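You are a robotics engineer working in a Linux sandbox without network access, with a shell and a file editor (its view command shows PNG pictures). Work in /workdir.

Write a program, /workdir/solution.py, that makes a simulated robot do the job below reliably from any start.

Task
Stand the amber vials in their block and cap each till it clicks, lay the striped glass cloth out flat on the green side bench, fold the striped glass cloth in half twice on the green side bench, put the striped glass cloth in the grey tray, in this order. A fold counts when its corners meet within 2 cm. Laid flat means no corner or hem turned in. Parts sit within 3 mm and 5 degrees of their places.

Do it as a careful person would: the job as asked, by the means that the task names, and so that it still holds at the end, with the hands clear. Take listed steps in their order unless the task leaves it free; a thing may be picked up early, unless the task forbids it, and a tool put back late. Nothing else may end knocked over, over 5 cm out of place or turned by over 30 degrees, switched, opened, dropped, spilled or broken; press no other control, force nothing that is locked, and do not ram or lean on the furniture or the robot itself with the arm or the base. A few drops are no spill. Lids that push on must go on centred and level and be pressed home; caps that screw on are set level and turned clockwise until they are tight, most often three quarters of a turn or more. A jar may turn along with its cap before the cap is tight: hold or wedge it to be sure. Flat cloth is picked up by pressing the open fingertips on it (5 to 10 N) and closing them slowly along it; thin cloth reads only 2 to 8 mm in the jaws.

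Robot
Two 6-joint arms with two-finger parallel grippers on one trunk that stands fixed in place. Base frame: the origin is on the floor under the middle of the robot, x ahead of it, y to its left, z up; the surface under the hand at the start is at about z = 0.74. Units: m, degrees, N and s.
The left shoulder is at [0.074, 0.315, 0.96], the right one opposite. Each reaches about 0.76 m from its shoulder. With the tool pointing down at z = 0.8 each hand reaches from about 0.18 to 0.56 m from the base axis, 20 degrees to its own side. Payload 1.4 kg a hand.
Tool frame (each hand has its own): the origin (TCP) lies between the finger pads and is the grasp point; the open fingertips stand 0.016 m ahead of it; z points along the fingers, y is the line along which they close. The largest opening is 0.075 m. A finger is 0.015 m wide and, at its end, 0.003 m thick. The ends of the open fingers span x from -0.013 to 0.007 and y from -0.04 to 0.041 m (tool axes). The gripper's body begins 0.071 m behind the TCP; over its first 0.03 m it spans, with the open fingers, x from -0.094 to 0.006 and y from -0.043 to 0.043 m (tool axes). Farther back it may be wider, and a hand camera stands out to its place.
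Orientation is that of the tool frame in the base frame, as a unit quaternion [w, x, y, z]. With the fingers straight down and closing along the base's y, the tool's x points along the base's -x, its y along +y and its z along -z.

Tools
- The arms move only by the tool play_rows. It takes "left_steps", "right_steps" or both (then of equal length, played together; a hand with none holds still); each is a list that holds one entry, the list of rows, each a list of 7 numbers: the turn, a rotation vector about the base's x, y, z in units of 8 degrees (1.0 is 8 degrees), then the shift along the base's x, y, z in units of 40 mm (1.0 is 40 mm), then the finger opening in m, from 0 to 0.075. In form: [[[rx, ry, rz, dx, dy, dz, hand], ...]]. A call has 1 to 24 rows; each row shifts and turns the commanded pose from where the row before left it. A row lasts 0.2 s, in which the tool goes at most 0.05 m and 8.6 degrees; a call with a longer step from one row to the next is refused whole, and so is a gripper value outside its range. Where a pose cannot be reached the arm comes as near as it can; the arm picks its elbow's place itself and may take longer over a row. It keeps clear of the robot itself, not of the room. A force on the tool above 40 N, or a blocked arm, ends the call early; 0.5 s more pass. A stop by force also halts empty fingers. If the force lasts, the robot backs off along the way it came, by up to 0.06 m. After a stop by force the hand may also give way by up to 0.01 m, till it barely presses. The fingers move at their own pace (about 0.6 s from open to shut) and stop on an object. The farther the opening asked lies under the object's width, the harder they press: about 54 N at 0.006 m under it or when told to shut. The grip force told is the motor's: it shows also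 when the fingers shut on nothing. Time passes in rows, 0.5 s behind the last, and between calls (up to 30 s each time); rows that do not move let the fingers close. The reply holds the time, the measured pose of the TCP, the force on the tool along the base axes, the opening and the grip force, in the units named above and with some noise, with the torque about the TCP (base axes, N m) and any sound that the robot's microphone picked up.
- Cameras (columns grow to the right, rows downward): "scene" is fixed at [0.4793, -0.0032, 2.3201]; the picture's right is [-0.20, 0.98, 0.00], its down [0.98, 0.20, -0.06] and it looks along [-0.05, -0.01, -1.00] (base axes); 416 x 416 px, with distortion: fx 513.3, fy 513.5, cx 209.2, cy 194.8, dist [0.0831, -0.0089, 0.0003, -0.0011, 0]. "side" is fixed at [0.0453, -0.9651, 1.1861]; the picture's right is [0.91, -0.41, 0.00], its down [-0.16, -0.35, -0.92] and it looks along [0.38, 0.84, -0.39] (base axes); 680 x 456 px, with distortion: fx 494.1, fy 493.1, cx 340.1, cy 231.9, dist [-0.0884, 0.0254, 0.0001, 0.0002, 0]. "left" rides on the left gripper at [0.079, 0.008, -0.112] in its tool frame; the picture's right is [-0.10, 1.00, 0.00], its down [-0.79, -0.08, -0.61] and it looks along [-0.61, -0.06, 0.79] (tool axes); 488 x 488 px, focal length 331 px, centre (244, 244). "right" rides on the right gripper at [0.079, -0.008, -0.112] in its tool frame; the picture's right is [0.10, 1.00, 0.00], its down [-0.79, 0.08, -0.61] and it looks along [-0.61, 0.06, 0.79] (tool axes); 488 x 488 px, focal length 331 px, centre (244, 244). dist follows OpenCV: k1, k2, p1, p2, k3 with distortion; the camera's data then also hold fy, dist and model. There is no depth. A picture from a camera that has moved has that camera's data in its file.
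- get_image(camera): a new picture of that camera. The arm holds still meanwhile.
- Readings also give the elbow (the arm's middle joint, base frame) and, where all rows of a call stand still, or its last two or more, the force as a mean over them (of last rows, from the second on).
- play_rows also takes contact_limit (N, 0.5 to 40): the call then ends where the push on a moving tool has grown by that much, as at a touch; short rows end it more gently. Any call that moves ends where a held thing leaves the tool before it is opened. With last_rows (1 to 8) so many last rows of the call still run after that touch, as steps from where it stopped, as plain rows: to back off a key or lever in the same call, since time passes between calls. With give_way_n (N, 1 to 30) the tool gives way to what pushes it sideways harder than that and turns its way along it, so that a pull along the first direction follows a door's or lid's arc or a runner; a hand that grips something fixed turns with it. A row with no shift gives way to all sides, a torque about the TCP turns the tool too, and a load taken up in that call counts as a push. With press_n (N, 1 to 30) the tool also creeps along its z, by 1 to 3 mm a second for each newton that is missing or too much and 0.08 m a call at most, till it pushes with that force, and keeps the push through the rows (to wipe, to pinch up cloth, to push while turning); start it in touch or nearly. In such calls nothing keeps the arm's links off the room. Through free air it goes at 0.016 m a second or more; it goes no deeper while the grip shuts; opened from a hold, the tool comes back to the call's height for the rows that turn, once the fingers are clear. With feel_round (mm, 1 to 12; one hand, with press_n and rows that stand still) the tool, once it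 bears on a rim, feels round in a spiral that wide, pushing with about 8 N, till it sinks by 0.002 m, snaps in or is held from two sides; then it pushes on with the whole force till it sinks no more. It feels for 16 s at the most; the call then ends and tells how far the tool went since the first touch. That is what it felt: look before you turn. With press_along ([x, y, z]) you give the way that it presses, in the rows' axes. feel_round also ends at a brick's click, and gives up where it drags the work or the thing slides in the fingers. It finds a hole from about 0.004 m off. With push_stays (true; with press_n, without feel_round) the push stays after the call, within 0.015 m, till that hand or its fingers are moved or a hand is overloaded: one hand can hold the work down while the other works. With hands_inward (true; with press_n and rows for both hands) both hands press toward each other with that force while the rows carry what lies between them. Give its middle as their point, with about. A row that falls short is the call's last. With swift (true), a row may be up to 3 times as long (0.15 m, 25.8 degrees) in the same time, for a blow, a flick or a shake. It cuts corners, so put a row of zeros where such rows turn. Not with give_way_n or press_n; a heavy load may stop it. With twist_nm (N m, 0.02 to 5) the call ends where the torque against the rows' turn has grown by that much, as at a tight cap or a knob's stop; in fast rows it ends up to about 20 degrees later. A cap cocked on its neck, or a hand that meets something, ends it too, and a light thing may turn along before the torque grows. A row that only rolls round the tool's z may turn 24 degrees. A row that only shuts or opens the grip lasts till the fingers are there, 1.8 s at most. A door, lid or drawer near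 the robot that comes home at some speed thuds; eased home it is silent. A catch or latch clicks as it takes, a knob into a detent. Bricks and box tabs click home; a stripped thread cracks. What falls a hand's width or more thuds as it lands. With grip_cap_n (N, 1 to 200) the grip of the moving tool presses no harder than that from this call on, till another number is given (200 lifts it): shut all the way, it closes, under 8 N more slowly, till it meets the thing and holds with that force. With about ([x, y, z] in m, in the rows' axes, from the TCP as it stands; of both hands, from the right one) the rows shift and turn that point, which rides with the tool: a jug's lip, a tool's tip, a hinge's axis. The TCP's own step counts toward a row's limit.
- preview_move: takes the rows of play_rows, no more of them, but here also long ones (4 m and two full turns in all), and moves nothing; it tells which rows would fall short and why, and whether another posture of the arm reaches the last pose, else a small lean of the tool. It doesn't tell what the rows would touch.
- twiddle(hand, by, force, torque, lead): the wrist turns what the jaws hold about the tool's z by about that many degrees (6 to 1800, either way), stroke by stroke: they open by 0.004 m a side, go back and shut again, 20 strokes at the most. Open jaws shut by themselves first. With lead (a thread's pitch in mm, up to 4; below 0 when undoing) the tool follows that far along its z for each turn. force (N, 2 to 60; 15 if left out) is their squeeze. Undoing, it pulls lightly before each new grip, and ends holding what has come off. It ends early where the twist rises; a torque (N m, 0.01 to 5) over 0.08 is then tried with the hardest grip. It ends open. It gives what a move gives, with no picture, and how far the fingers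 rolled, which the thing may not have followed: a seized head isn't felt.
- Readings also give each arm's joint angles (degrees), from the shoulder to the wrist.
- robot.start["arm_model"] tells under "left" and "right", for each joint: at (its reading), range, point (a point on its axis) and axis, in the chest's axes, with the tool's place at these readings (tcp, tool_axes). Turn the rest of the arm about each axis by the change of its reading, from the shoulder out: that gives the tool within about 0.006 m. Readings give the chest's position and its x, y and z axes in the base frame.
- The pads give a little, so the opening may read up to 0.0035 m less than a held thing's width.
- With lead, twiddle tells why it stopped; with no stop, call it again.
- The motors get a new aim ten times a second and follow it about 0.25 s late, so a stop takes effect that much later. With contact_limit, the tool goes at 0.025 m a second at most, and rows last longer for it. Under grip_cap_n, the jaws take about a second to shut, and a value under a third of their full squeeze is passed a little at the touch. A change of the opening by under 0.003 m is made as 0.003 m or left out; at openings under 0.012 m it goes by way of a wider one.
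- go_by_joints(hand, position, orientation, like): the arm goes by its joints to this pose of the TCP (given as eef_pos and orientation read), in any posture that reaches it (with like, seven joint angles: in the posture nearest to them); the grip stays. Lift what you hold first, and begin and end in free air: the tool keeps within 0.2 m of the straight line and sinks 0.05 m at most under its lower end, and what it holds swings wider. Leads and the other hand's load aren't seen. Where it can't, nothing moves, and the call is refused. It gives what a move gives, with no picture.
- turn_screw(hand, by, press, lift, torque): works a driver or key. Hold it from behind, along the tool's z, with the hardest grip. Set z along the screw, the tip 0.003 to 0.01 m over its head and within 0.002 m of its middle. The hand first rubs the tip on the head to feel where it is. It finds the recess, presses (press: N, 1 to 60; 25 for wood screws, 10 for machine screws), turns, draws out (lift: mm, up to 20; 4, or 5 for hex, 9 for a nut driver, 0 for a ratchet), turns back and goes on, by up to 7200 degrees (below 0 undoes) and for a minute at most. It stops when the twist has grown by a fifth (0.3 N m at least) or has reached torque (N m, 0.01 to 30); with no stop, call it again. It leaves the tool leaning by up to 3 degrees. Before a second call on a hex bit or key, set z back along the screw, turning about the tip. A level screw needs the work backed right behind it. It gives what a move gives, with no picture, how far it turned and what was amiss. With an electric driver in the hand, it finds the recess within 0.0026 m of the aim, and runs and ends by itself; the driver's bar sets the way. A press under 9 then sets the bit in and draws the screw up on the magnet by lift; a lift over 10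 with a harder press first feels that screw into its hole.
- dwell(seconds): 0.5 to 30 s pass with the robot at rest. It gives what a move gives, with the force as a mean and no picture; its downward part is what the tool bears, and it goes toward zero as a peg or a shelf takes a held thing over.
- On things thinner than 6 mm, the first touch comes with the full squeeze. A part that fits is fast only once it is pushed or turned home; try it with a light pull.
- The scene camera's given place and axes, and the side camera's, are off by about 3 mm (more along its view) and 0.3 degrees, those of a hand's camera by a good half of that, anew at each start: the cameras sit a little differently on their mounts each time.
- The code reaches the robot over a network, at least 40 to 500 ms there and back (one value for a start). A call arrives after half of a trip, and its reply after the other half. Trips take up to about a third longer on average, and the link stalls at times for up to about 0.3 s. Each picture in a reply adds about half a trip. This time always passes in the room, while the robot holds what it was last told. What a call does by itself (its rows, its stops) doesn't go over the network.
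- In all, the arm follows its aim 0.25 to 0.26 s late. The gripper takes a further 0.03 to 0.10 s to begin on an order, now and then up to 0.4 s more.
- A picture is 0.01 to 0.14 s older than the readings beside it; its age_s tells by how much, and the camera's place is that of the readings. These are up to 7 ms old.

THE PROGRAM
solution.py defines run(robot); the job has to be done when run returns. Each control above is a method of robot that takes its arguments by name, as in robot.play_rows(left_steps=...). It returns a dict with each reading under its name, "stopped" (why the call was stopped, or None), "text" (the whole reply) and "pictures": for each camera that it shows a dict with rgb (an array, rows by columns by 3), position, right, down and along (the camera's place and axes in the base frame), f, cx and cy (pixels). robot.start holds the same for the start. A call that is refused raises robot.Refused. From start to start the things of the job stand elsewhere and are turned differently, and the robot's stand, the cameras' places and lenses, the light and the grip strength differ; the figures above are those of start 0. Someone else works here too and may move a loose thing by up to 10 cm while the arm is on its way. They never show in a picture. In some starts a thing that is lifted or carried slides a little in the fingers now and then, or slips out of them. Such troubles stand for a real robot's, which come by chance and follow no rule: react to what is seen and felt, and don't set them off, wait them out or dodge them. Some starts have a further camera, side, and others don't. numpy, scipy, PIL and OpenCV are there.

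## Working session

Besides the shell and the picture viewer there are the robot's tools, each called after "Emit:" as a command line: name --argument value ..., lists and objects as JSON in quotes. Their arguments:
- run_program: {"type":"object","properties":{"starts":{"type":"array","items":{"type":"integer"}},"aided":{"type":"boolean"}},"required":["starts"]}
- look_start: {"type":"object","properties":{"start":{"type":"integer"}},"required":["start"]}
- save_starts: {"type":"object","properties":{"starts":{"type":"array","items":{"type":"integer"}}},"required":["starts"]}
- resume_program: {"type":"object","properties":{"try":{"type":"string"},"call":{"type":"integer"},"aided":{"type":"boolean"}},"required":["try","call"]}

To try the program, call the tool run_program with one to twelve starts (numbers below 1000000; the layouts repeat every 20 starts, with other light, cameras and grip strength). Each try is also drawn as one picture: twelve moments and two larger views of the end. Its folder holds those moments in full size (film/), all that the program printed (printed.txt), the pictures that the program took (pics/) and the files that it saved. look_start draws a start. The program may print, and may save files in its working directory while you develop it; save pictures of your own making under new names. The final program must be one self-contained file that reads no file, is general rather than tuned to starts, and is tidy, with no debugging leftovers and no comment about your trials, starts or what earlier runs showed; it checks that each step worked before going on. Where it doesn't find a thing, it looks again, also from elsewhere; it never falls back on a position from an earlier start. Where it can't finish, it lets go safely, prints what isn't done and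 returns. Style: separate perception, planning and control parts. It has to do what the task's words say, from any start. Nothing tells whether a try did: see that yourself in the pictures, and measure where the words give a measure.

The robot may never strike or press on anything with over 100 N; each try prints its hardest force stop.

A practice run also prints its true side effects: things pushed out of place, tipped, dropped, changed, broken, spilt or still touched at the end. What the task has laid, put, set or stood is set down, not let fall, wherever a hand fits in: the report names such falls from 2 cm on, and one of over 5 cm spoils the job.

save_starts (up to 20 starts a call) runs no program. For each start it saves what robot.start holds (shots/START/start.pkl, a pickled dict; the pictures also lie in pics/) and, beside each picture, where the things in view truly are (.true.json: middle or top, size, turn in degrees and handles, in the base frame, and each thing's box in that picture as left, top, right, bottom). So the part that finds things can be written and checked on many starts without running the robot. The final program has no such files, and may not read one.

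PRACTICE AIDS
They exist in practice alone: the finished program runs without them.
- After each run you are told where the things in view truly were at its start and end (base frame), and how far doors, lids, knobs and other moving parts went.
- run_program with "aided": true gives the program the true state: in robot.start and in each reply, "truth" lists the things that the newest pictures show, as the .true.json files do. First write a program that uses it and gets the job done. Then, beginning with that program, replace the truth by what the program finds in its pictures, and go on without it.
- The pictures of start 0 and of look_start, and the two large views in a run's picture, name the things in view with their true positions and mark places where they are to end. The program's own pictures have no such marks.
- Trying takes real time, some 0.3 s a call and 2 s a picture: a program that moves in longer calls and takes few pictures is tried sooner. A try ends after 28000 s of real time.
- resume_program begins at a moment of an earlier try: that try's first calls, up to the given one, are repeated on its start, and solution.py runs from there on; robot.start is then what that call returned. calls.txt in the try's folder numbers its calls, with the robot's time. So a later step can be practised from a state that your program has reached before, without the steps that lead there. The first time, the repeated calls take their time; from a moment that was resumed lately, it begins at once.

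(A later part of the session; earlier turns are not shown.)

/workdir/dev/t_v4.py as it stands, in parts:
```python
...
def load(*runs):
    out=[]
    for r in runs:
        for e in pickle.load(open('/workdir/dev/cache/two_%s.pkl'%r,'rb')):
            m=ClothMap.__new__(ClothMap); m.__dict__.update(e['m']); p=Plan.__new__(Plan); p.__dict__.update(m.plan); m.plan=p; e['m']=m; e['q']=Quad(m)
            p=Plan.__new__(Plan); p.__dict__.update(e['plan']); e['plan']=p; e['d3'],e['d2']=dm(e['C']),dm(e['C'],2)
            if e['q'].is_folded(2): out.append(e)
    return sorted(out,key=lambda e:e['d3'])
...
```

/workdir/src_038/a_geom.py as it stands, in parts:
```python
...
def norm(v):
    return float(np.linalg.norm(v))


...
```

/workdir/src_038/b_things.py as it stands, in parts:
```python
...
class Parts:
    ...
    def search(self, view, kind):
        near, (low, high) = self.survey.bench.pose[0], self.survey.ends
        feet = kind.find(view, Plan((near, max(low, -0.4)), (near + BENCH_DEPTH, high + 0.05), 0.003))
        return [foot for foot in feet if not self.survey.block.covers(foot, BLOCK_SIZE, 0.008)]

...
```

```bash
cd /workdir; grep -h "real time" runs/038_start5*/note.txt | awk '{printf "%d ",$3}'; echo; for s in 560 563 566 564 562; do echo == $s; sed -n '/^STOW/,/^CYCLE/p' runs/038_start$s/note.txt | cut -c1-210 | grep -v "^tray\|rim\|measures" | head -14; done; for s in 556 558 559 560 562 563 564 566 567; do echo -n "$s "; grep "^T B[0-3]" runs/038_start$s/note.txt | python3 -c "
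import sys,re,numpy as np
o=[]
for l in sys.stdin:
    m=re.search(r'\[\[.*\]\]',l)
    if m: C=np.array(eval(m.group(0)),float); o.append('%s %d/%d'%(l.split()[1],max(np.linalg.norm(a-b) for a in C for b in C),max(np.linalg.norm((a-b)[:2]) for a in C for b in C)))
print(o)"; done
```

```text
437 1672 3069 547 2869 603 1902 3526 912 1492 2226 3156 647 1746 2810 578 2153 2838 618 1845 718 1695 1769 1809 1851 1896 1951 1999 2042 2084 2137 3081 631 2224 612 2087 2911 784 1964 3276 530 3043 3045 
== 560
STOW
   #511 t=699.1 play_rows {'stopped': 'stopped in row 8 (right hand): the force on the tool passed its limit at 40 N (the readings are from after the stop); the commanded pose is now the measured one', 'stops s
   #512 t=699.9 go_by_joints {'stops so far': '1, the hardest at 40 N'}
   #513 t=701.5 play_rows {'stops so far': '1, the hardest at 40 N'}
   #514 t=702.3 play_rows {'stops so far': '1, the hardest at 40 N'}
  lifted 0.0
TROUBLE the fingers did not catch the cloth
   #515 t=703.7 play_rows {'stops so far': '1, the hardest at 40 N'}
   #516 t=704.9 play_rows {'stops so far': '1, the hardest at 40 N'}
   #517 t=705.7 play_rows {'stops so far': '1, the hardest at 40 N'}
   #518 t=708.6 play_rows {'stops so far': '1, the hardest at 40 N'}
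   #519 t=710.6 play_rows {'stops so far': '1, the hardest at 40 N'}
   #521 t=712.0 play_rows {'stops so far': '1, the hardest at 40 N'}
   #522 t=713.2 play_rows {'stops so far': '1, the hardest at 40 N'}
== 563
STOW
   #489 t=697.6 play_rows {'stopped': 'stopped in row 7 (right hand): the force on the tool passed its limit at 40 N (the readings are from after the stop); the commanded pose is now the measured one', 'stops s
   #490 t=698.4 go_by_joints {'stops so far': '1, the hardest at 40 N'}
   #491 t=700.0 play_rows {'stops so far': '1, the hardest at 40 N'}
   #492 t=700.7 play_rows {'stops so far': '1, the hardest at 40 N'}
  lifted 0.0
TROUBLE the fingers did not catch the cloth
   #493 t=701.9 play_rows {'stops so far': '1, the hardest at 40 N'}
   #494 t=703.1 play_rows {'stops so far': '1, the hardest at 40 N'}
   #495 t=703.8 play_rows {'stops so far': '1, the hardest at 40 N'}
   #496 t=706.8 play_rows {'stops so far': '1, the hardest at 40 N'}
   #497 t=708.8 play_rows {'stops so far': '1, the hardest at 40 N'}
   #499 t=710.1 play_rows {'stops so far': '1, the hardest at 40 N'}
   #500 t=711.2 play_rows {'stops so far': '1, the hardest at 40 N'}
== 566
STOW
   #560 t=789.1 play_rows {'stopped': 'stopped in row 6 (right hand): the force on the tool passed its limit at 40 N (the readings are from after the stop); the commanded pose is now the measured one', 'stops s
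   #561 t=789.9 go_by_joints {'stops so far': '1, the hardest at 40 N'}
   #562 t=791.6 play_rows {'stops so far': '1, the hardest at 40 N'}
   #563 t=792.6 play_rows {'stops so far': '1, the hardest at 40 N'}
  lifted 0.0
TROUBLE the fingers did not catch the cloth
   #564 t=794.2 play_rows {'stops so far': '1, the hardest at 40 N'}
   #565 t=795.5 play_rows {'stops so far': '1, the hardest at 40 N'}
   #566 t=796.3 play_rows {'stops so far': '1, the hardest at 40 N'}
   #567 t=798.9 play_rows {'stops so far': '1, the hardest at 40 N'}
   #568 t=800.9 play_rows {'stops so far': '1, the hardest at 40 N'}
   #570 t=802.2 play_rows {'stops so far': '1, the hardest at 40 N'}
   #571 t=803.4 play_rows {'stops so far': '1, the hardest at 40 N'}
== 564
STOW
  lifted 0.0083
T carried # 602 t None [[448,84,742],[453,79,742],[452,75,753],[451,68,759]] 0.24 top 0.829 d01,32,03,12,02,13 7 9 23 11 14 20
T laid # 605 t None [[447,-103,745],[450,-105,746],[449,-108,757],[453,-122,763]] 0.26 top 0.772 d01,32,03,12,02,13 3 15 26 11 13 24
T look # 614 t None [[447,-103,745],[450,-105,746],[449,-108,757],[453,-121,763]] 0.26 top 0.767 d01,32,03,12,02,13 3 14 26 11 13 23
Q 0.26 [232. 164. 234. 168.] [0.9  0.82 0.88 0.63] 8 2 
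  mismatch 0.94
block [ 0.5846  0.4236 -1.5695] 0 False
block [ 0.4453  0.335  -0.0079] 0 True
ENDED 930.8
T END # 642 t None [[540,-544,745],[539,-547,746],[535,-546,756],[522,-550,763]] 0.26 top 0.765 d01,32,03,12,02,13 3 15 26 10 12 24
real time 2224.7248842716217
== 562
STOW
  lifted 0.0038
T carried # 521 t None [[454,86,749],[446,77,755],[462,84,741],[465,79,748]] 0.23 top 0.828 d01,32,03,12,02,13 13 9 13 22 11 20
T laid # 524 t None [[444,-103,756],[433,-111,759],[455,-106,745],[457,-108,753]] 0.25 top 0.772 d01,32,03,12,02,13 13 8 14 26 15 24
T look # 533 t None [[444,-103,756],[433,-111,759],[455,-106,745],[457,-109,753]] 0.26 top 0.77 d01,32,03,12,02,13 13 8 14 26 15 24
Q 0.26 [236. 172. 232. 168.] [0.81 0.86 0.89 0.39] 6 4 
  mismatch 1.53
block [ 0.5878  0.4231 -1.5695] 0 False
block [ 0.3984  0.3843 -0.0182] 0 False
ENDED 781.7
T END # 563 t None [[546,-402,756],[541,-390,759],[540,-412,745],[537,-414,753]] 0.26 top 0.77 d01,32,03,12,02,13 13 8 15 26 16 25
real time 1845.1629106998444
556 ['B0 70/70', 'B1 72/71', 'B2 73/73', 'B3 73/73']
558 ['B0 28/17', 'B1 26/16', 'B2 24/16', 'B3 23/15']
559 ['B0 22/10', 'B1 21/9', 'B2 18/7', 'B3 19/8']
560 ['B0 13/8', 'B1 12/8', 'B2 10/8', 'B3 9/8']
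562 ['B0 35/26', 'B1 22/19', 'B2 24/19', 'B3 20/19']
563 ['B0 18/10', 'B1 14/8', 'B2 14/8', 'B3 10/8']
564 ['B0 25/15', 'B1 23/13', 'B2 21/12', 'B3 21/13']
566 ['B0 15/10', 'B1 14/9', 'B2 14/9', 'B3 11/9']
567 ['B0 22/13', 'B1 20/13', 'B2 19/13', 'B3 20/14']
```

```bash
cd /workdir; cat > dev/t_sc2.py <<'EOF'
import pickle,sys,glob,re,numpy as np
np.set_printoptions(precision=1,suppress=True,linewidth=200)
for d in sorted(sum([glob.glob('/workdir/runs/%s_start*'%r) for r in sys.argv[1:]],[])):
    try: L=pickle.load(open(d+'/log.pkl','rb'))
    except Exception: continue
    for i,(n,k,r) in enumerate(L):
        rows=k.get('right_steps',[[]])[0] if n=='play_rows' else []
        if len(rows)==14 and 'left_steps' not in k and abs(rows[0][6]-.045)<1e-4 and rows[-1][6]==0:
            def dm(r):
                c=[t for t in r.get('truth',[]) or [] if 'cloth' in t['name']]
                if not c: return -1
                C=np.array(c[0]['own_corners'])*1e3; return int(max(np.linalg.norm(a-b) for a in C for b in C))
            p=lambda r:np.array(r['right_eef_pos'])*1e3
            print(d[-12:],i,(r['stopped'] or '')[11:17],'z',p(L[i-2][2])[2].round(1),p(L[i-1][2])[2].round(1),'d',p(r)-p(L[i-1][2]),'open',[round(L[j][2]['right_opening']*1e3,1) for j in range(i,i+6) if 'right_opening' in L[j][2]],'dm',[dm(L[j][2]) for j in range(i-1,min(i+14,len(L)))])
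EOF
python3 dev/t_sc2.py 038 034 033 032 031 030 029 2>&1 | cut -c1-230
```

```text
029_start348 543  z 786.5 785.3 d [ 3.9 15.3 -9.8] open [3.4, 2.9, 2.6, 2.9] dm [28, 27, 32, 35, 35, 35, 38, 38, 38, 38, 38, 38, 38, 38, 38]
029_start356 345  z 763.8 762.0 d [  0.5  15.6 -12.1] open [3.0, 2.8, 2.8, 2.8] dm [81, 82, 83, 81, 82, 82, 19, 19, 19, 19, 19, 19, 19, 19, 19]
029_start370 577  z 776.7 776.0 d [  1.7  13.5 -10.8] open [3.7, 3.3, 3.3, 3.3] dm [29, 28, 26, 28, 27, 28, 31, 31, 31, 31, 31, 31, 31, 31, 31]
030_start410 273 row 7  z 776.7 776.0 d [-0.3 19.2 -0.7] open [37.8, 37.8, 3.7, 3.7, 3.7] dm [18, 18, 18, 17, 17, 16, 16, 16, 11, 11, 11, 11, 11, 11, 11]
030_start428 299 row 9  z 787.6 785.7 d [ 3.6  7.9 -5.1] open [24.9, 24.9, 2.7, 2.7, 2.7] dm [121, 121, 121, 121, 120, 120, 120, 120, 121, 121, 121, 121, 121, 121, 121]
030_start436 302  z 764.4 762.0 d [ 2.5 20.2 -7.2] open [3.1, 3.1, 3.1, 3.1] dm [31, 31, 31, 30, 31, 31, 28, 28, 28, 28, 28, 28, 28, 28, 28]
031_start468 227 row 8  z 785.1 784.0 d [ 4.9 13.5 -2.5] open [31.5, 31.5, 2.7, 2.7, 2.7] dm [17, 17, 17, 20, 22, 28, 28, 29, 33, 34, 34, 33, 33, 33, 33]
031_start490 450  z 777.6 775.7 d [-1.3 15.4 -9.5] open [3.0, 2.9, 2.9, 2.9] dm [17, 17, 21, 26, 26, 26, 30, 30, 30, 29, 29, 29, 29, 29, 29]
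031_start516 292  z 764.2 761.6 d [ 0.3 18.9 -8.1] open [3.6, 3.2, 3.2, 3.2] dm [18, 17, 24, 28, 28, 28, 32, 32, 32, 32, 32, 32, 32, 32, 32]
032_start520 568 row 7  z 775.8 773.9 d [ 3.3 14.1 -1.4] open [37.8, 37.8, 2.4, 2.4, 2.4] dm [44, 43, 43, 44, 43, 44, 44, 44, 40, 40, 40, 40, 40, 40, 40]
032_start521 513  z 773.8 773.0 d [ 9.4 25.9 -7.8] open [2.8, 2.8, 2.8, 2.8] dm [32, 32, 31, 31, 31, 31, 26, 26, 26, 27, 27, 27, 27, 27, 27]
032_start522 441 row 8  z 781.5 780.0 d [ 5.1 15.3 -5.8] open [25.2, 25.2, 3.3, 3.3, 3.3] dm [53, 52, 52, 52, 52, 52, 52, 52, 40, 40, 40, 40, 40, 40, 40]
032_start523 484 row 7  z 762.0 760.5 d [ 7.4 18.7 -1.3] open [38.2, 38.2, 3.4, 3.4, 3.4] dm [19, 19, 19, 19, 13, 13, 13, 13, 12, 11, 11, 11, 11, 11, 11]
032_start524 642 row 7  z 765.8 765.3 d [ 0.7 10.7 -0.7] open [37.6, 37.6, 2.4, 2.4, 2.4] dm [25, 25, 25, 23, 23, 21, 21, 21, 16, 16, 16, 17, 17, 17, 17]
032_start525 558 row 9  z 785.1 784.0 d [ 6.6 14.9 -4.9] open [24.6, 24.6, 2.7, 2.7, 2.7] dm [26, 26, 26, 26, 25, 26, 26, 26, 21, 21, 21, 21, 21, 21, 21]
032_start526 661  z 770.5 769.6 d [  2.4  19.7 -17.1] open [4.0, 3.6, 3.6, 3.6] dm [28, 28, 27, 27, 27, 27, 24, 24, 24, 23, 23, 23, 23, 23, 23]
032_start527 446  z 782.9 781.7 d [  0.8  24.6 -10.6] open [2.2, 2.2, 2.2, 2.2] dm [32, 33, 43, 45, 45, 45, 52, 52, 52, 52, 52, 52, 52, 52, 52]
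032_start528 698  z 787.4 786.4 d [  3.8  15.7 -16.4] open [3.1, 3.1, 3.1, 3.1] dm [82, 81, 81, 81, 81, 81, 17, 17, 17, 17, 17, 17, 17, 17, 17]
032_start529 537 row 8  z 770.4 769.4 d [ 7.4 15.1 -4.3] open [31.4, 31.4, 2.6, 2.6, 2.2] dm [56, 56, 56, 57, 57, 54, 54, 54, 49, 49, 49, 49, 49, 49, 49]
032_start530 558 row 6  z 776.6 775.5 d [ 0.6  5.2 -0.5] open [38.0, 38.0, 2.1, 1.8, 1.8] dm [33, 33, 33, 28, 28, 23, 23, 23, 15, 15, 15, 15, 15, 15, 15]
032_start531 672  z 775.6 773.6 d [  4.1  19.  -13.4] open [2.2, 1.9, 1.9, 1.9] dm [16, 15, 19, 21, 22, 22, 29, 29, 29, 29, 29, 29, 29, 29, 29]
033_start533 719  z 771.0 770.1 d [  6.6  21.4 -12.7] open [1.9, 1.9, 1.9, 1.9] dm [49, 50, 50, 49, 49, 49, 36, 36, 36, 36, 36, 36, 36, 36, 36]
033_start534 728 row 8  z 772.6 772.1 d [ 6.5 14.6 -3.9] open [31.7, 31.7, 2.6, 2.6, 2.6] dm [37, 37, 37, 37, 37, 37, 37, 37, 32, 32, 32, 32, 32, 32, 32]
033_start537 957 row 9  z 781.3 780.5 d [ 7.7 15.  -5.3] open [25.2, 25.2, 2.7, 2.7, 2.7] dm [69, 69, 69, 69, 69, 68, 68, 68, 35, 35, 35, 35, 35, 35, 35]
033_start538 758  z 769.2 768.5 d [  7.5  20.  -14. ] open [2.7, 2.7, 2.7, 2.7] dm [60, 59, 60, 61, 61, 61, 62, 62, 62, 62, 62, 62, 62, 62, 62]
033_start539 767  z 777.9 777.3 d [  2.9  20.7 -16.4] open [3.6, 3.2, 3.2, 3.2] dm [29, 27, 30, 34, 34, 34, 36, 36, 36, 35, 35, 35, 35, 35, 35]
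033_start541 712  z 775.0 774.0 d [  8.3  15.6 -17.1] open [3.4, 3.2, 3.2, 3.2] dm [87, 88, 94, 97, 97, 97, 17, 17, 17, 17, 17, 17, 17, 17, 17]
033_start542 802 row 7  z 781.6 779.8 d [ 5.6 14.2 -0.8] open [38.4, 38.4, 1.9, 1.9, 1.9] dm [43, 43, 43, 43, 43, 43, 43, 43, 46, 46, 46, 46, 46, 46, 46]
034_start549 671 row 10 z 769.9 769.0 d [  6.   13.7 -10. ] open [18.1, 18.1, 1.9, 1.9, 1.9] dm [41, 41, 41, 43, 44, 53, 53, 53, 51, 52, 52, 52, 52, 52, 52]
034_start552 529 row 7  z 767.4 766.1 d [ 4.3 13.5 -1.4] open [38.5, 38.7, 2.5, 2.5, 2.5] dm [23, 23, 23, 23, 23, 23, 23, 23, 21, 21, 21, 22, 22, 22, 22]
038_start558 510 row 7  z 769.3 768.5 d [ 7.2 17.2 -3.9] open [31.6, 31.6, 2.0, 2.0, 2.0] dm [23, 23, 23, 23, 26, 32, 32, 32, 34, 34, 34, 33, 33, 33, 33]
038_start559 875 row 8  z 778.0 776.9 d [ 5.1 19.7 -2. ] open [31.3, 31.3, 0.0, 0.0, 24.8, 24.8] dm [20, 19, 19, 19, 19, 19, 19, 19, 19, 19, 19, 19, 19, 19, 19]
038_start559 904  z 778.6 777.5 d [  3.4  20.8 -12.7] open [1.4, 1.4, 1.4, 1.4] dm [19, 19, 20, 26, 26, 26, 30, 30, 30, 30, 30, 30, 30, 30, 30]
038_start560 511 row 8  z 774.9 774.1 d [ 5.8 14.  -6.5] open [25.2, 25.2, 0.0, 0.0, 25.5, 25.5] dm [9, 9, 9, 9, 9, 9, 9, 9, 9, 9, 9, 9, 9, 9, 9]
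038_start560 539 row 8  z 774.8 773.9 d [ 8.3 14.7 -4.1] open [31.1, 31.1, 0.0, 0.0, 25.2, 25.2] dm [9, 9, 9, 9, 9, 9, 9, 9, 9, 9, 9, 9, 9, 9, 9]
038_start560 567 row 6  z 775.2 774.0 d [ 7.6 10.1  1.3] open [43.7, 44.8, 0.0, 0.0, 24.8, 25.2] dm [9, 9, 9, 9, 9, 9, 9, 9, 9, 9, 9, 9, 9, 9, 9]
038_start562 517  z 780.7 779.6 d [  3.1  18.3 -16.7] open [4.0, 3.8, 3.8, 3.8] dm [20, 20, 23, 22, 23, 22, 26, 26, 26, 26, 26, 26, 26, 26, 26]
038_start563 489 row 7  z 762.5 761.0 d [ 4.8 13.8 -2.1] open [37.4, 37.5, 0.0, 0.0, 24.8, 24.8] dm [11, 11, 11, 11, 11, 11, 11, 11, 11, 11, 11, 11, 11, 11, 11]
038_start563 517  z 762.8 760.7 d [  4.4  21.6 -12.9] open [1.6, 1.6, 1.6, 1.6] dm [11, 12, 20, 29, 29, 29, 34, 33, 33, 34, 34, 34, 34, 34, 34]
038_start564 598  z 768.7 764.8 d [ -1.7  21.1 -15.3] open [8.3, 8.3, 8.3, 8.3] dm [22, 22, 23, 23, 23, 23, 26, 26, 26, 26, 26, 26, 26, 26, 26]
038_start566 560 row 6  z 769.3 767.8 d [ 9.2 10.1  1.9] open [44.8, 44.8, 0.0, 0.0, 24.8, 25.0] dm [11, 11, 11, 11, 11, 11, 11, 11, 11, 11, 11, 11, 11, 11, 11]
038_start566 589  z 771.1 768.4 d [  4.9  20.  -16. ] open [3.0, 2.8, 2.8, 2.8] dm [11, 17, 19, 26, 26, 26, 30, 30, 30, 30, 30, 30, 30, 30, 30]
038_start567 741 row 9  z 786.3 785.2 d [ 6.  12.7 -5.9] open [24.4, 24.4, 1.5, 1.5, 1.5] dm [20, 20, 20, 20, 21, 32, 32, 32, 37, 37, 37, 36, 36, 36, 36]
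```

```bash
cd /workdir; cat > dev/t_sc3.py <<'EOF'
import pickle,sys,glob,re,numpy as np
for d in sorted(sum([glob.glob('/workdir/runs/%s_start*'%r) for r in sys.argv[1:]],[])):
    try: L=pickle.load(open(d+'/log.pkl','rb'))
    except Exception: continue
    for i,(n,k,r) in enumerate(L):
        rows=k.get('right_steps',[[]])[0] if n=='play_rows' else []
        if len(rows)==14 and 'left_steps' not in k and abs(rows[0][6]-.045)<1e-4 and rows[-1][6]==0:
            def CC(j):
                c=[t for t in L[j][2].get('truth',[]) or [] if 'cloth' in t['name']]
                return np.array(c[0]['own_corners'])*1e3 if c else None
            C0=CC(i-1)
            if C0 is None or max(np.linalg.norm(a-b) for a in C0 for b in C0)>34: continue
            o=np.argsort(C0[:,2]+np.arange(4)*1e-3); st=r['stopped']; j=i+(2 if st else 0); op=L[j+1][2]['right_opening']*1e3
            if op<.5: continue
            f=lambda C:' '.join('%3d'%v for v in (C[o]-C[o][0])[1:,1])
            E=CC(min(j+9,len(L)-1))
            print(d[-12:].replace('_start',' '),(st or '      ')[11:17].ljust(6),'o%.1f'%op,'| y0',f(C0),'| lift',f(CC(j+1)),'| carry',f(CC(j+2)),'| end',f(E),'x',(E[o]-E[o][0])[1:,0].astype(int),'z',(E[o]-E[o][0])[1:,2].astype(int),'moved',(CC(j+1)-C0)[o,1].astype(int))
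EOF
python3 dev/t_sc3.py 038 034 033 032 031 030 029 2>&1 | cut -c1-200; grep -n "def scoop" -B1 -A22 src_032/d_ucloth.py | cut -c1-190; grep -n "class Scoop" -A10 src_032/c_uplan.py src_030/c_uplan.py | grep -i "wide, run"; grep -n -i "scoop\|drift\|roll" dev/e32.py | cut -c1-260
```

```text
029 348        o2.9 | y0  -3 -17 -15 | lift  -3 -25 -23 | carry  -2 -29 -26 | end  -2 -32 -31 x [13 -2  1] z [ 3 16 23] moved [ -3  -3 -11 -11]
029 370        o3.3 | y0  -3 -14  -8 | lift  -4 -15  -9 | carry  -4 -15  -8 | end  -2 -17  -6 x [ 6 -5 -5] z [ 1 26 19] moved [-1 -2 -2 -2]
030 410 row 7  o3.7 | y0   0  17  11 | lift  -1  16   9 | carry  -1  15   8 | end   0   7  -1 x [ 5  5 -1] z [1 7 8] moved [-7 -8 -8 -9]
030 436        o3.1 | y0  -1  30  24 | lift  -2  29  20 | carry  -1  29  19 | end   1  28  13 x [3 5 6] z [1 4 3] moved [-11 -12 -12 -15]
031 468 row 8  o2.7 | y0   2 -14  -7 | lift   1 -20 -13 | carry   0 -26 -19 | end   0 -31 -24 x [9 1 4] z [ 7 12 12] moved [-1 -2 -7 -7]
031 490        o2.9 | y0  -2  -5 -10 | lift  -1 -11 -17 | carry  -2 -18 -23 | end   0 -21 -27 x [  1  -4 -11] z [2 5 6] moved [-1  0 -7 -8]
031 516        o3.2 | y0  -4  -7 -13 | lift  -4 -15 -23 | carry  -4 -18 -27 | end  -2 -22 -31 x [-1 -4 -7] z [7 7 7] moved [ 1  1 -7 -9]
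032 521        o2.8 | y0  -6  20  -1 | lift  -5  22  -2 | carry  -6  22  -1 | end -11  15  -8 x [ 5  7 -3] z [ 2 10  9] moved [ -9  -8  -7 -10]
032 523 row 7  o3.4 | y0  -1  -2 -10 | lift  -2   0  -6 | carry  -1   2  -5 | end   0  -1  -5 x [2 8 4] z [ 5  5 10] moved [-4 -5 -2  0]
032 524 row 7  o2.4 | y0  20  -4   2 | lift  19  -3   2 | carry  15  -4  -2 | end  12  -2  -4 x [ 4  3 -2] z [5 1 6] moved [-2 -3 -1 -2]
032 525 row 9  o2.7 | y0 -15   3  -6 | lift -15   2  -7 | carry -15   2  -6 | end -12   2  -3 x [-18  -4  -5] z [ 2  1 11] moved [-3 -3 -4 -4]
032 526        o3.6 | y0   3  11 -12 | lift   2  10 -12 | carry   1   9 -13 | end   1   5 -13 x [7 8 6] z [ 0 13 19] moved [-7 -8 -8 -7]
032 527        o2.2 | y0  -2  -2 -25 | lift  -2  -4 -40 | carry  -3  -5 -43 | end  -1  -4 -51 x [8 5 3] z [ 1 17 11] moved [  3   3   1 -12]
032 530 row 6  o1.8 | y0  -7  25   7 | lift  -6  22   2 | carry  -7  15  -4 | end  -5   9  -6 x [1 5 3] z [1 4 4] moved [-1  0 -4 -6]
032 531        o1.9 | y0   1 -13   2 | lift   0 -17   1 | carry   1 -19   2 | end   2 -27  -1 x [ 4 11  7] z [ 1  3 12] moved [-4 -5 -8 -5]
033 539        o3.2 | y0   2 -14 -19 | lift   2 -17 -21 | carry   3 -21 -25 | end   0 -27 -32 x [-15   7   0] z [10  5 10] moved [-1 -1 -4 -3]
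034 552 row 7  o2.5 | y0   1   4 -12 | lift   0   4 -12 | carry   0   3 -13 | end   1   2 -13 x [ 6  4 -6] z [ 2 11 14] moved [ 0 -1  0  0]
038 558 row 7  o2.0 | y0  -5 -12 -15 | lift  -5 -14 -19 | carry  -5 -21 -27 | end  -4 -25 -30 x [ 1  6 -1] z [ 4 13 15] moved [-1 -1 -3 -5]
038 559        o1.4 | y0  -1  -2  -8 | lift  -1  -2 -13 | carry  -2  -2 -20 | end  -5  -2 -27 x [ 0 -1  8] z [ 4  2 12] moved [-2 -2 -2 -7]
038 562        o3.8 | y0  -5   1  -6 | lift  -4   2  -7 | carry  -5   2  -7 | end  -3   3  -5 x [  2 -11 -22] z [ 8 11 14] moved [-7 -6 -6 -8]
038 563        o1.6 | y0  -2  -3  -7 | lift  -2  -4 -18 | carry  -2  -4 -28 | end  -1  -4 -34 x [4 4 7] z [2 9 4] moved [ 3  3  2 -8]
038 564        o8.3 | y0  -5  -9 -13 | lift  -5  -8 -15 | carry  -5  -9 -16 | end  -2  -5 -18 x [3 2 6] z [ 1 12 18] moved [-11 -11 -10 -13]
038 566        o2.8 | y0   1  -2  -7 | lift   1 -10 -16 | carry   1 -17 -24 | end   1 -21 -28 x [ 1 -5 -6] z [1 6 7] moved [ -2  -2 -10 -11]
038 567 row 9  o1.5 | y0  -2   3  -6 | lift  -4   3  -9 | carry  -5   3 -24 | end  -8   0 -32 x [ 4  2 16] z [3 2 9] moved [-1 -3 -1 -4]
127-
128:    def scoop(self, hand, scoop):
129-        """Slides one fingertip along the bench under a crease, and shuts the other on it."""
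130-        arms, place, wide = self.arms, scoop.place, scoop.WIDE
131-        if place is None:
132-            raise Trouble("the cloth is out of reach")
133-        before = {hand: shifted(place, -scoop.RUN_UP * scoop.inward)}
134-        self.hover(before, wide)
135-        self.through([self.over(before, 0.001)], 0.04)
136-        arms.push({hand: -3 * UP}, rows=2)
137-        p, R = arms.told[hand]
138-        track = [(p + s * scoop.RUN_UP * scoop.inward, R, wide) for s in (0.25, 0.5, 0.75, 1, 1)]
139-        track += [(track[-1][0] - s * scoop.half + max(2 * s - 1, 0) * OPT['drift'] * scoop.inward, R, (1 - s) * wide) for s in (0.15, 0.3, 0.45, 0.6, 0.8, 1, 1, 1, 1)]
140-        if arms.send({hand: track}):
141-            arms.hold({hand: 0.0}, rows=4)
142-        self.through([self.over({hand: shifted(place, -scoop.half)}, 0.02)], 0.06)
143-        self.angles[hand] = place[3:]
144-        note("  lifted", arms.opening(hand))
145-        if not self.holds(hand):
146-            raise Trouble("the fingers did not catch the cloth")
147-
148-    def smooth_out(self, hands, wide):
149-        """Lets go of cloth that is held just over the bench, and draws out the pleat that the pinch made."""
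150-        places = {h: bench_place(self.arms.model[h], at_height(self.place(h), BENCH_Z), *self.angles[h][:2]) for h in hands}
src_032/c_uplan.py-136-    WIDE, RUN_UP = 0.045, 0.028
8:        r,d=[(58.,0.),(58.,.008),(42.,.016)][START%3]; OPT.update(roll=r,drift=d); return note('STOW',r,d)
```

```bash
cd /workdir; ls runs/038_start563 | tr '\n' ' ' | cut -c1-900; echo; ls runs/038_start566 | grep "^s0" | tr '\n' ' '; python3 - <<'EOF'
import cv2,glob,numpy as np
ims=[]
for s,pat in ((566,'carried_right'),(563,'carried_right'),(564,'carried_right'),(562,'carried_right'),(566,'carried_side'),(563,'carried_side'),(564,'carried_side'),(562,'carried_side')):
    g=sorted(glob.glob('/workdir/runs/038_start%d/s*%s.png'%(s,pat)))
    if g:
        im=cv2.resize(cv2.imread(g[0]),(460,440)); cv2.putText(im,str(s),(4,24),0,.8,(0,255,255),2); ims.append(im)
g=sorted(glob.glob('/workdir/runs/038_start563/m*.jpg'))
for p in g:
    if 525<int(p[-8:-4])<560: ims.append(cv2.resize(cv2.imread(p),(460,440)))
ims=ims[:8]
while len(ims)%4: ims.append(np.zeros_like(ims[0]))
cv2.imwrite('/workdir/dev/m0.png',np.vstack([np.hstack(ims[i:i+4]) for i in range(0,len(ims),4)]))
EOF
```

```text
calls.txt d039_up.png d041_up.png d061_up.png d065_up.png d068_up.png d085_up.png d089_up.png d092_up.png d126_up.png d130_up.png d137_up.png d139_up.png d161_up.png d165_up.png d169_up.png d188_up.png d192_up.png d212_up.png d215_up.png d219_up.png d227_up.png d230_up.png d237_up.png d239_up.png d261_up.png d263_up.png d265_up.png film film.png log.pkl looks.pkl m0314.jpg m0332.jpg m0348.jpg m0372.jpg m0400.jpg m0421.jpg m0443.jpg m0469.jpg m0509.jpg m0533.jpg m0571.jpg m0598.jpg m0625.jpg m0652.jpg m0683.jpg m0710.jpg m0737.jpg m0764.jpg m0795.jpg m0814.jpg m0831.jpg m0892.jpg m0910.jpg m0938.jpg m0964.jpg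 m0967.jpg m0995.jpg note.txt pics printed.txt s431_laid_side.png s432_laid_left.png s519_carried_right.png s520_carried_side.png s522_laid_right.png s523_laid_side.png solution.py 
```

View /workdir/dev/m0.png

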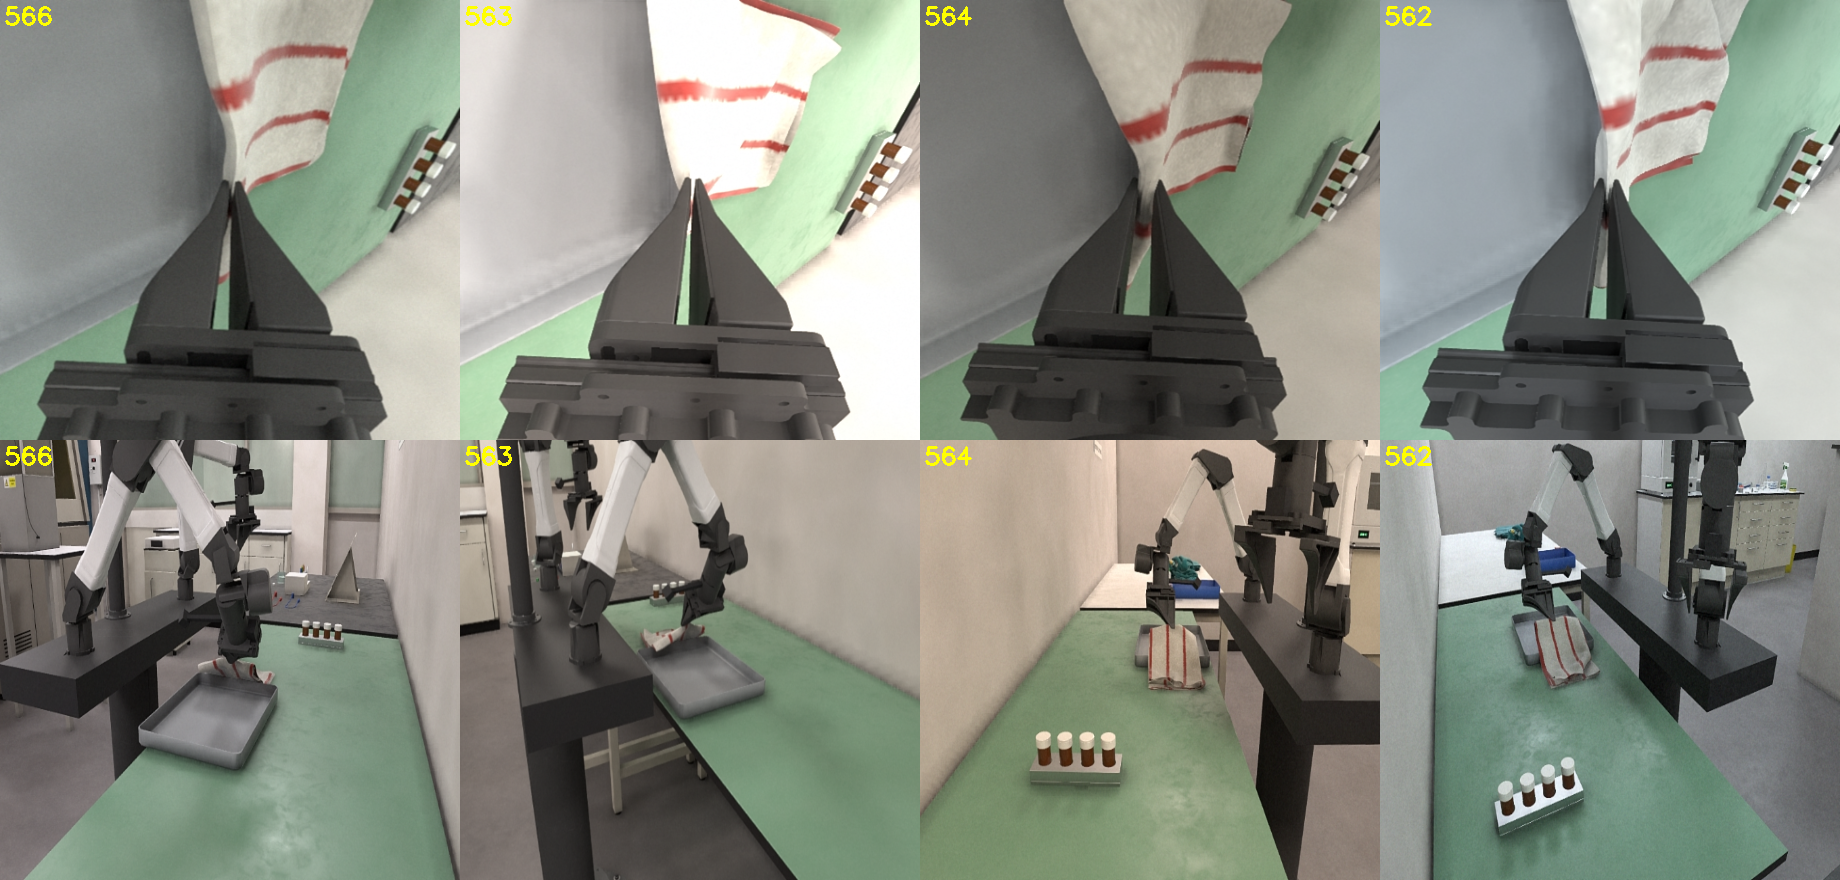

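```bash
cd /workdir; grep -n "def stow" -A26 src_026/e_ucloth.py | cut -c1-200; grep -n "class Nip" -A14 src_026/c_uplan.py | cut -c1-200; for d in runs/023_start* runs/026_start*; do grep -q "^STOW" $d/note.txt && { echo $d; grep -B6 -A14 "^STOW" $d/note.txt | grep "^T \|^STOW\|lifted\|TROUBLE" | cut -c1-130 | head -7; }; done 2>/dev/null | head -70; sed -n '/^STOW/,$p' runs/038_start563/note.txt | grep "^Q\|^T look" | head -6 | cut -c1-150; grep -n "class View" -A42 src/b_cam.py | grep -n -i "red\|amber\|green\|light" | cut -c1-220
```

```text
317:    def stow(self, quad):
318-        """Takes the folded cloth by its last crease and draws it over the tray's rim into the tray."""
319-        tips, tray = self.tips, self.survey.tray
320-        self.tray.find()
321-        self.lift_packet(quad)
322-        heading = np.degrees(tray.pose[2]) - 90
323-        path = [vec(*tray.placed((along, -0.008, BENCH_Z + height)), heading, 0, share * OPT["lean3"])
324-                for along, height, share in ((0.2, 0.28, 0), (0.2, 0.245, 0), (0.08, 0.18, 0), (-0.03, 0.09, 0.6), (-0.112, 0.02, 1))]
325-        tips.carry({"right": path[0]}, speed=0.12)
326-        truth("carried", "right")
327-        tips.carry(*[{"right": place} for place in path[1:]], speed=0.1)
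328-        truth("laid", "right")
329-        tips.release("right")
330-
331-    def let_go(self):
332-        """After a step that did not work: lays down what is held, and frees the hands."""
333-        arms, tips = self.arms, self.tips
334-        holders, shut = [hand for hand in HANDS if tips.holds(hand)], [hand for hand in HANDS if arms.jaws[hand] == 0]
335-        try:
336-            if holders and max(tips.tip(hand)[2] for hand in holders) < BENCH_Z + 0.05:
337-                tips.smooth_out(shut, 0.05)
338-            elif len(holders) == 1:
339-                self.trail(holders[0])
340-            elif holders:
341-                pairs = [self.pair(self.spot(ahead, 0, height), max(tips.apart() - 0.02, 0.24), dict.fromkeys(HANDS, 0.0))
342-                         for ahead, height in ((-0.07, 0.35), (0.1, 0.015))]
343-                tips.carry(*pairs)
runs/023_start160
T turned # 844 t None [[450,-327,742],[444,-333,744],[450,-99,896],[412,-104,886]] 0.3 top 0.932 d01,32,03,12,02,13 8 39 268 279 2
T laid # 848 t None [[453,-330,744],[447,-336,744],[445,-282,770],[410,-291,744]] 0.26 top 0.783 d01,32,03,12,02,13 8 44 58 59 55 
T look # 862 t None [[454,-330,743],[447,-336,744],[451,-315,763],[408,-294,753]] 0.26 top 0.765 d01,32,03,12,02,13 9 48 59 28 25 
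STOW {'stow_thick': 0.009, 'press': 13.0, 'stow_nip': 0.055}
T closed # 872 t None [[449,-335,743],[442,-342,744],[448,-320,760],[407,-297,751]] 0.24 top 0.764 d01,32,03,12,02,13 9 47 57 27 2
  lifted ('r', 0.002)
T carried # 877 t None [[338,-383,742],[293,-578,762],[252,-572,786],[213,-476,712]] 0.14 top 1.007 d01,32,03,12,02,13 201 127 158
runs/023_start162
T turned # 477 t None [[445,-332,751],[449,-320,752],[427,-66,842],[446,-109,877]] 0.33 top 0.877 d01,32,03,12,02,13 12 58 256 270
T laid # 480 t None [[442,-339,751],[446,-327,752],[425,-259,763],[439,-315,772]] 0.25 top 0.791 d01,32,03,12,02,13 12 58 32 72 82
T look # 492 t None [[442,-339,751],[447,-328,751],[448,-274,760],[440,-324,752]] 0.26 top 0.781 d01,32,03,12,02,13 12 51 15 54 65
STOW {'stow_thick': 0.009, 'press': 13.0, 'stow_nip': 0.055}
T closed # 502 t None [[434,-342,751],[440,-331,751],[445,-266,764],[435,-321,755]] 0.25 top 0.783 d01,32,03,12,02,13 12 56 21 66 
  lifted ('r', 0.0053)
T carried # 507 t None [[273,-608,764],[274,-600,770],[227,-613,798],[242,-600,790]] 0.08 top 1.013 d01,32,03,12,02,13 10 21 41 56
runs/023_start163
T turned # 517 t None [[442,-75,906],[446,-73,913],[448,-324,766],[440,-297,750]] 0.3 top 0.919 d01,32,03,12,02,13 8 32 271 290 28
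T laid # 520 t None [[437,-276,758],[444,-280,770],[446,-328,766],[439,-304,746]] 0.26 top 0.778 d01,32,03,12,02,13 14 32 30 48 53
T look # 530 t None [[442,-308,777],[450,-321,773],[445,-329,767],[439,-304,748]] 0.27 top 0.793 d01,32,03,12,02,13 15 31 29 11 23
STOW {'stow_thick': 0.006, 'press': 8.0, 'stow_nip': 0.07}
T closed # 541 t None [[441,-305,777],[447,-319,773],[442,-327,767],[438,-302,748]] 0.23 top 0.795 d01,32,03,12,02,13 15 31 29 11 
  lifted ('r', 0.0034)
T carried # 546 t None [[209,-607,823],[223,-608,795],[234,-613,785],[268,-583,798]] 0.07 top 1.021 d01,32,03,12,02,13 31 47 68 15
runs/023_start166
T turned # 589 t None [[446,-93,851],[444,-99,867],[468,-325,742],[463,-328,744]] 0.32 top 0.871 d01,32,03,12,02,13 17 6 258 259 2
T laid # 593 t None [[443,-292,759],[441,-301,773],[470,-332,743],[464,-335,743]] 0.26 top 0.779 d01,32,03,12,02,13 16 6 50 51 50 
T look # 603 t None [[449,-324,761],[446,-327,746],[470,-331,743],[465,-335,742]] 0.26 top 0.782 d01,32,03,12,02,13 15 6 27 24 28 
STOW {'stow_thick': 0.009, 'press': 8.0, 'stow_nip': 0.07}
T closed # 615 t None [[455,-327,761],[450,-329,746],[474,-334,743],[469,-338,743]] 0.22 top 0.78 d01,32,03,12,02,13 15 6 25 24 27
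  lifted ('r', 0.0085)
T carried # 619 t None [[252,-589,814],[288,-571,802],[292,-573,783],[327,-553,768]] 0.08 top 1.02 d01,32,03,12,02,13 41 43 95 19 
runs/023_start168
T look # 906 t None [[452,346,747],[452,331,743],[455,340,762],[458,307,763]] 0.26 top 0.779 d01,32,03,12,02,13 15 33 42 21 16 31
STOW {'stow_thick': 0.009, 'press': 8.0, 'stow_nip': 0.055}
T closed # 917 t None [[452,345,746],[453,330,743],[455,340,760],[458,306,762]] 0.25 top 0.778 d01,32,03,12,02,13 15 34 42 19 15 3
  lifted ('r', 0.0032)
runs/023_start171
T turned # 519 t None [[430,-346,741],[390,-280,741],[393,-79,894],[421,-97,889]] 0.29 top 0.914 d01,32,03,12,02,13 77 33 289 252 
T laid # 523 t None [[432,-353,742],[392,-288,741],[392,-290,777],[416,-321,769]] 0.25 top 0.781 d01,32,03,12,02,13 76 40 44 36 82
T look # 533 t None [[431,-356,741],[392,-289,741],[420,-347,749],[421,-348,743]] 0.26 top 0.766 d01,32,03,12,02,13 77 6 12 64 16 
STOW {'stow_thick': 0.009, 'press': 13.0, 'stow_nip': 0.055}
T closed # 544 t None [[430,-358,741],[392,-290,741],[422,-347,749],[421,-349,743]] 0.25 top 0.766 d01,32,03,12,02,13 77 6 12 64 1
  lifted ('r', 0.002)
T carried # 548 t None [[315,-325,741],[256,-572,766],[239,-551,779],[181,-461,692]] 0.17 top 1.008 d01,32,03,12,02,13 255 137 197
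runs/023_start173
T turned # 878 t None [[425,-72,826],[406,-68,803],[466,-332,741],[453,-305,743]] 0.33 top 0.865 d01,32,03,12,02,13 30 30 248 277 
T laid # 881 t None [[454,-303,757],[405,-238,745],[467,-336,741],[454,-309,743]] 0.27 top 0.765 d01,32,03,12,02,13 82 30 15 116 3
T look # 893 t None [[446,-325,766],[409,-238,745],[467,-336,741],[454,-309,743]] 0.27 top 0.766 d01,32,03,12,02,13 96 30 29 113 3
STOW {'stow_thick': 0.006, 'press': 8.0, 'stow_nip': 0.07}
T closed # 903 t None [[441,-329,763],[413,-238,745],[461,-337,741],[450,-310,743]] 0.24 top 0.773 d01,32,03,12,02,13 96 29 29 110
  lifted ('r', 0.0054)
T carried # 907 t None [[252,-571,794],[222,-563,835],[276,-589,775],[274,-564,796]] 0.07 top 1.027 d01,32,03,12,02,13 51 32 23 84
runs/023_start178
T turned # 486 t None [[472,-328,748],[467,-326,743],[471,-73,886],[473,-79,888]] 0.3 top 0.918 d01,32,03,12,02,13 7 6 285 290 289
T laid # 490 t None [[475,-333,750],[469,-332,743],[468,-264,768],[469,-273,772]] 0.26 top 0.788 d01,32,03,12,02,13 9 9 64 72 71 6
T look # 500 t None [[475,-333,746],[471,-332,742],[481,-316,761],[482,-322,752]] 0.26 top 0.761 d01,32,03,12,02,13 5 10 14 26 23 
STOW {'stow_thick': 0.006, 'press': 13.0, 'stow_nip': 0.07}
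T closed # 510 t None [[474,-329,744],[469,-327,742],[480,-313,759],[481,-318,751]] 0.23 top 0.77 d01,32,03,12,02,13 5 9 14 24 22 
  lifted ('r', 0.0063)
T carried # 515 t None [[271,-596,786],[291,-581,783],[251,-604,824],[266,-596,803]] 0.05 top 1.021 d01,32,03,12,02,13 25 27 17 61
runs/026_start208
T look # 480 t None [[367,-110,741],[435,-19,768],[434,1,758],[396,-100,741]] 0.25 top 0.776 d01,32,03,12,02,13 116 109 30 22 130 
STOW {'roll': 56.0, 'under': 0.016, 'stay': 1.0, 'lean3': 25.0}
T under # 492 t None [[367,-110,741],[435,-19,768],[434,1,758],[396,-100,741]] 0.25 top 0.776 d01,32,03,12,02,13 116 109 30 22 130
runs/026_start216
T up # 429 t None [[466,-170,763],[368,-229,741],[416,-86,742],[484,-158,771]] 0.11 top 0.997 d01,32,03,12,02,13 116 103 23 150 99
T laid # 434 t None [[451,9,755],[396,-133,741],[381,-74,741],[447,14,758]] 0.2 top 0.8 d01,32,03,12,02,13 152 111 7 60 109 156
T look # 444 t None [[452,10,755],[396,-133,741],[381,-73,741],[449,16,758]] 0.21 top 0.795 d01,32,03,12,02,13 154 113 7 61 110 15
STOW {'roll': 42.0, 'under': 0.016, 'stay': 0.0, 'lean3': 25.0}
T look # 509 t None [[457,328,741],[464,326,741],[465,325,747],[458,321,749]] 0.26 top 0.763 d01,32,03,12,02,13 7 8 10 6 10 11
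Q 0.25 [230. 168. 234. 164.] [0.69 0.93 0.86 0.81] 6 2 
T look # 533 t None [[492,-96,745],[496,-97,747],[496,-100,754],[499,-130,749]] 0.27 top 0.772 d01,32,03,12,02,13 4 30 34 7 10 33
Q 0.04 [126. 134.  53. 157.] [ 0.81  0.   -1.06 -0.92] 19 32 
T look # 571 t None [[568,-559,745],[568,-563,747],[565,-563,754],[535,-567,749]] 0.27 top 0.772 d01,32,03,12,02,13 4 30 34 7 10 33
T look # 598 t None [[568,-559,745],[568,-563,747],[565,-563,754],[535,-567,749]] 0.27 top 0.772 d01,32,03,12,02,13 4 30 34 7 10 33
20:26-        self.light = logs.mean(axis=2)
21:27-        self.green = logs[..., 1] - 0.5 * (logs[..., 0] + logs[..., 2])
22:28-        self.bench_green = float(np.clip(np.percentile(self.green[self.clear > 0], 90), 0.17, 0.26))
23:29-        bench = (self.green > 0.75 * self.bench_green) & (self.green < 0.3) & (self.clear > 0)
25:31-        self.bench_light = float(np.median(self.light[bench] if bench.sum() > 500 else self.light))
27:33-        self.red, self.amber = warm / 2 - self.green, warm / 2 + self.green
```

```bash
cd /workdir; python3 - <<'EOF'
import cv2,glob,numpy as np
ims=[]
for s,n in ((563,533),(563,571),(563,509),(566,605),(558,528),(562,533),(556,500),(560,531)):
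    ims.append(cv2.resize(cv2.imread('/workdir/runs/038_start%d/m%04d.jpg'%(s,n)),(480,370)))
cv2.imwrite('/workdir/dev/m0.png',np.vstack([np.hstack(ims[i:i+4]) for i in range(0,len(ims),4)]))
EOF
```

```text
(no output)
```

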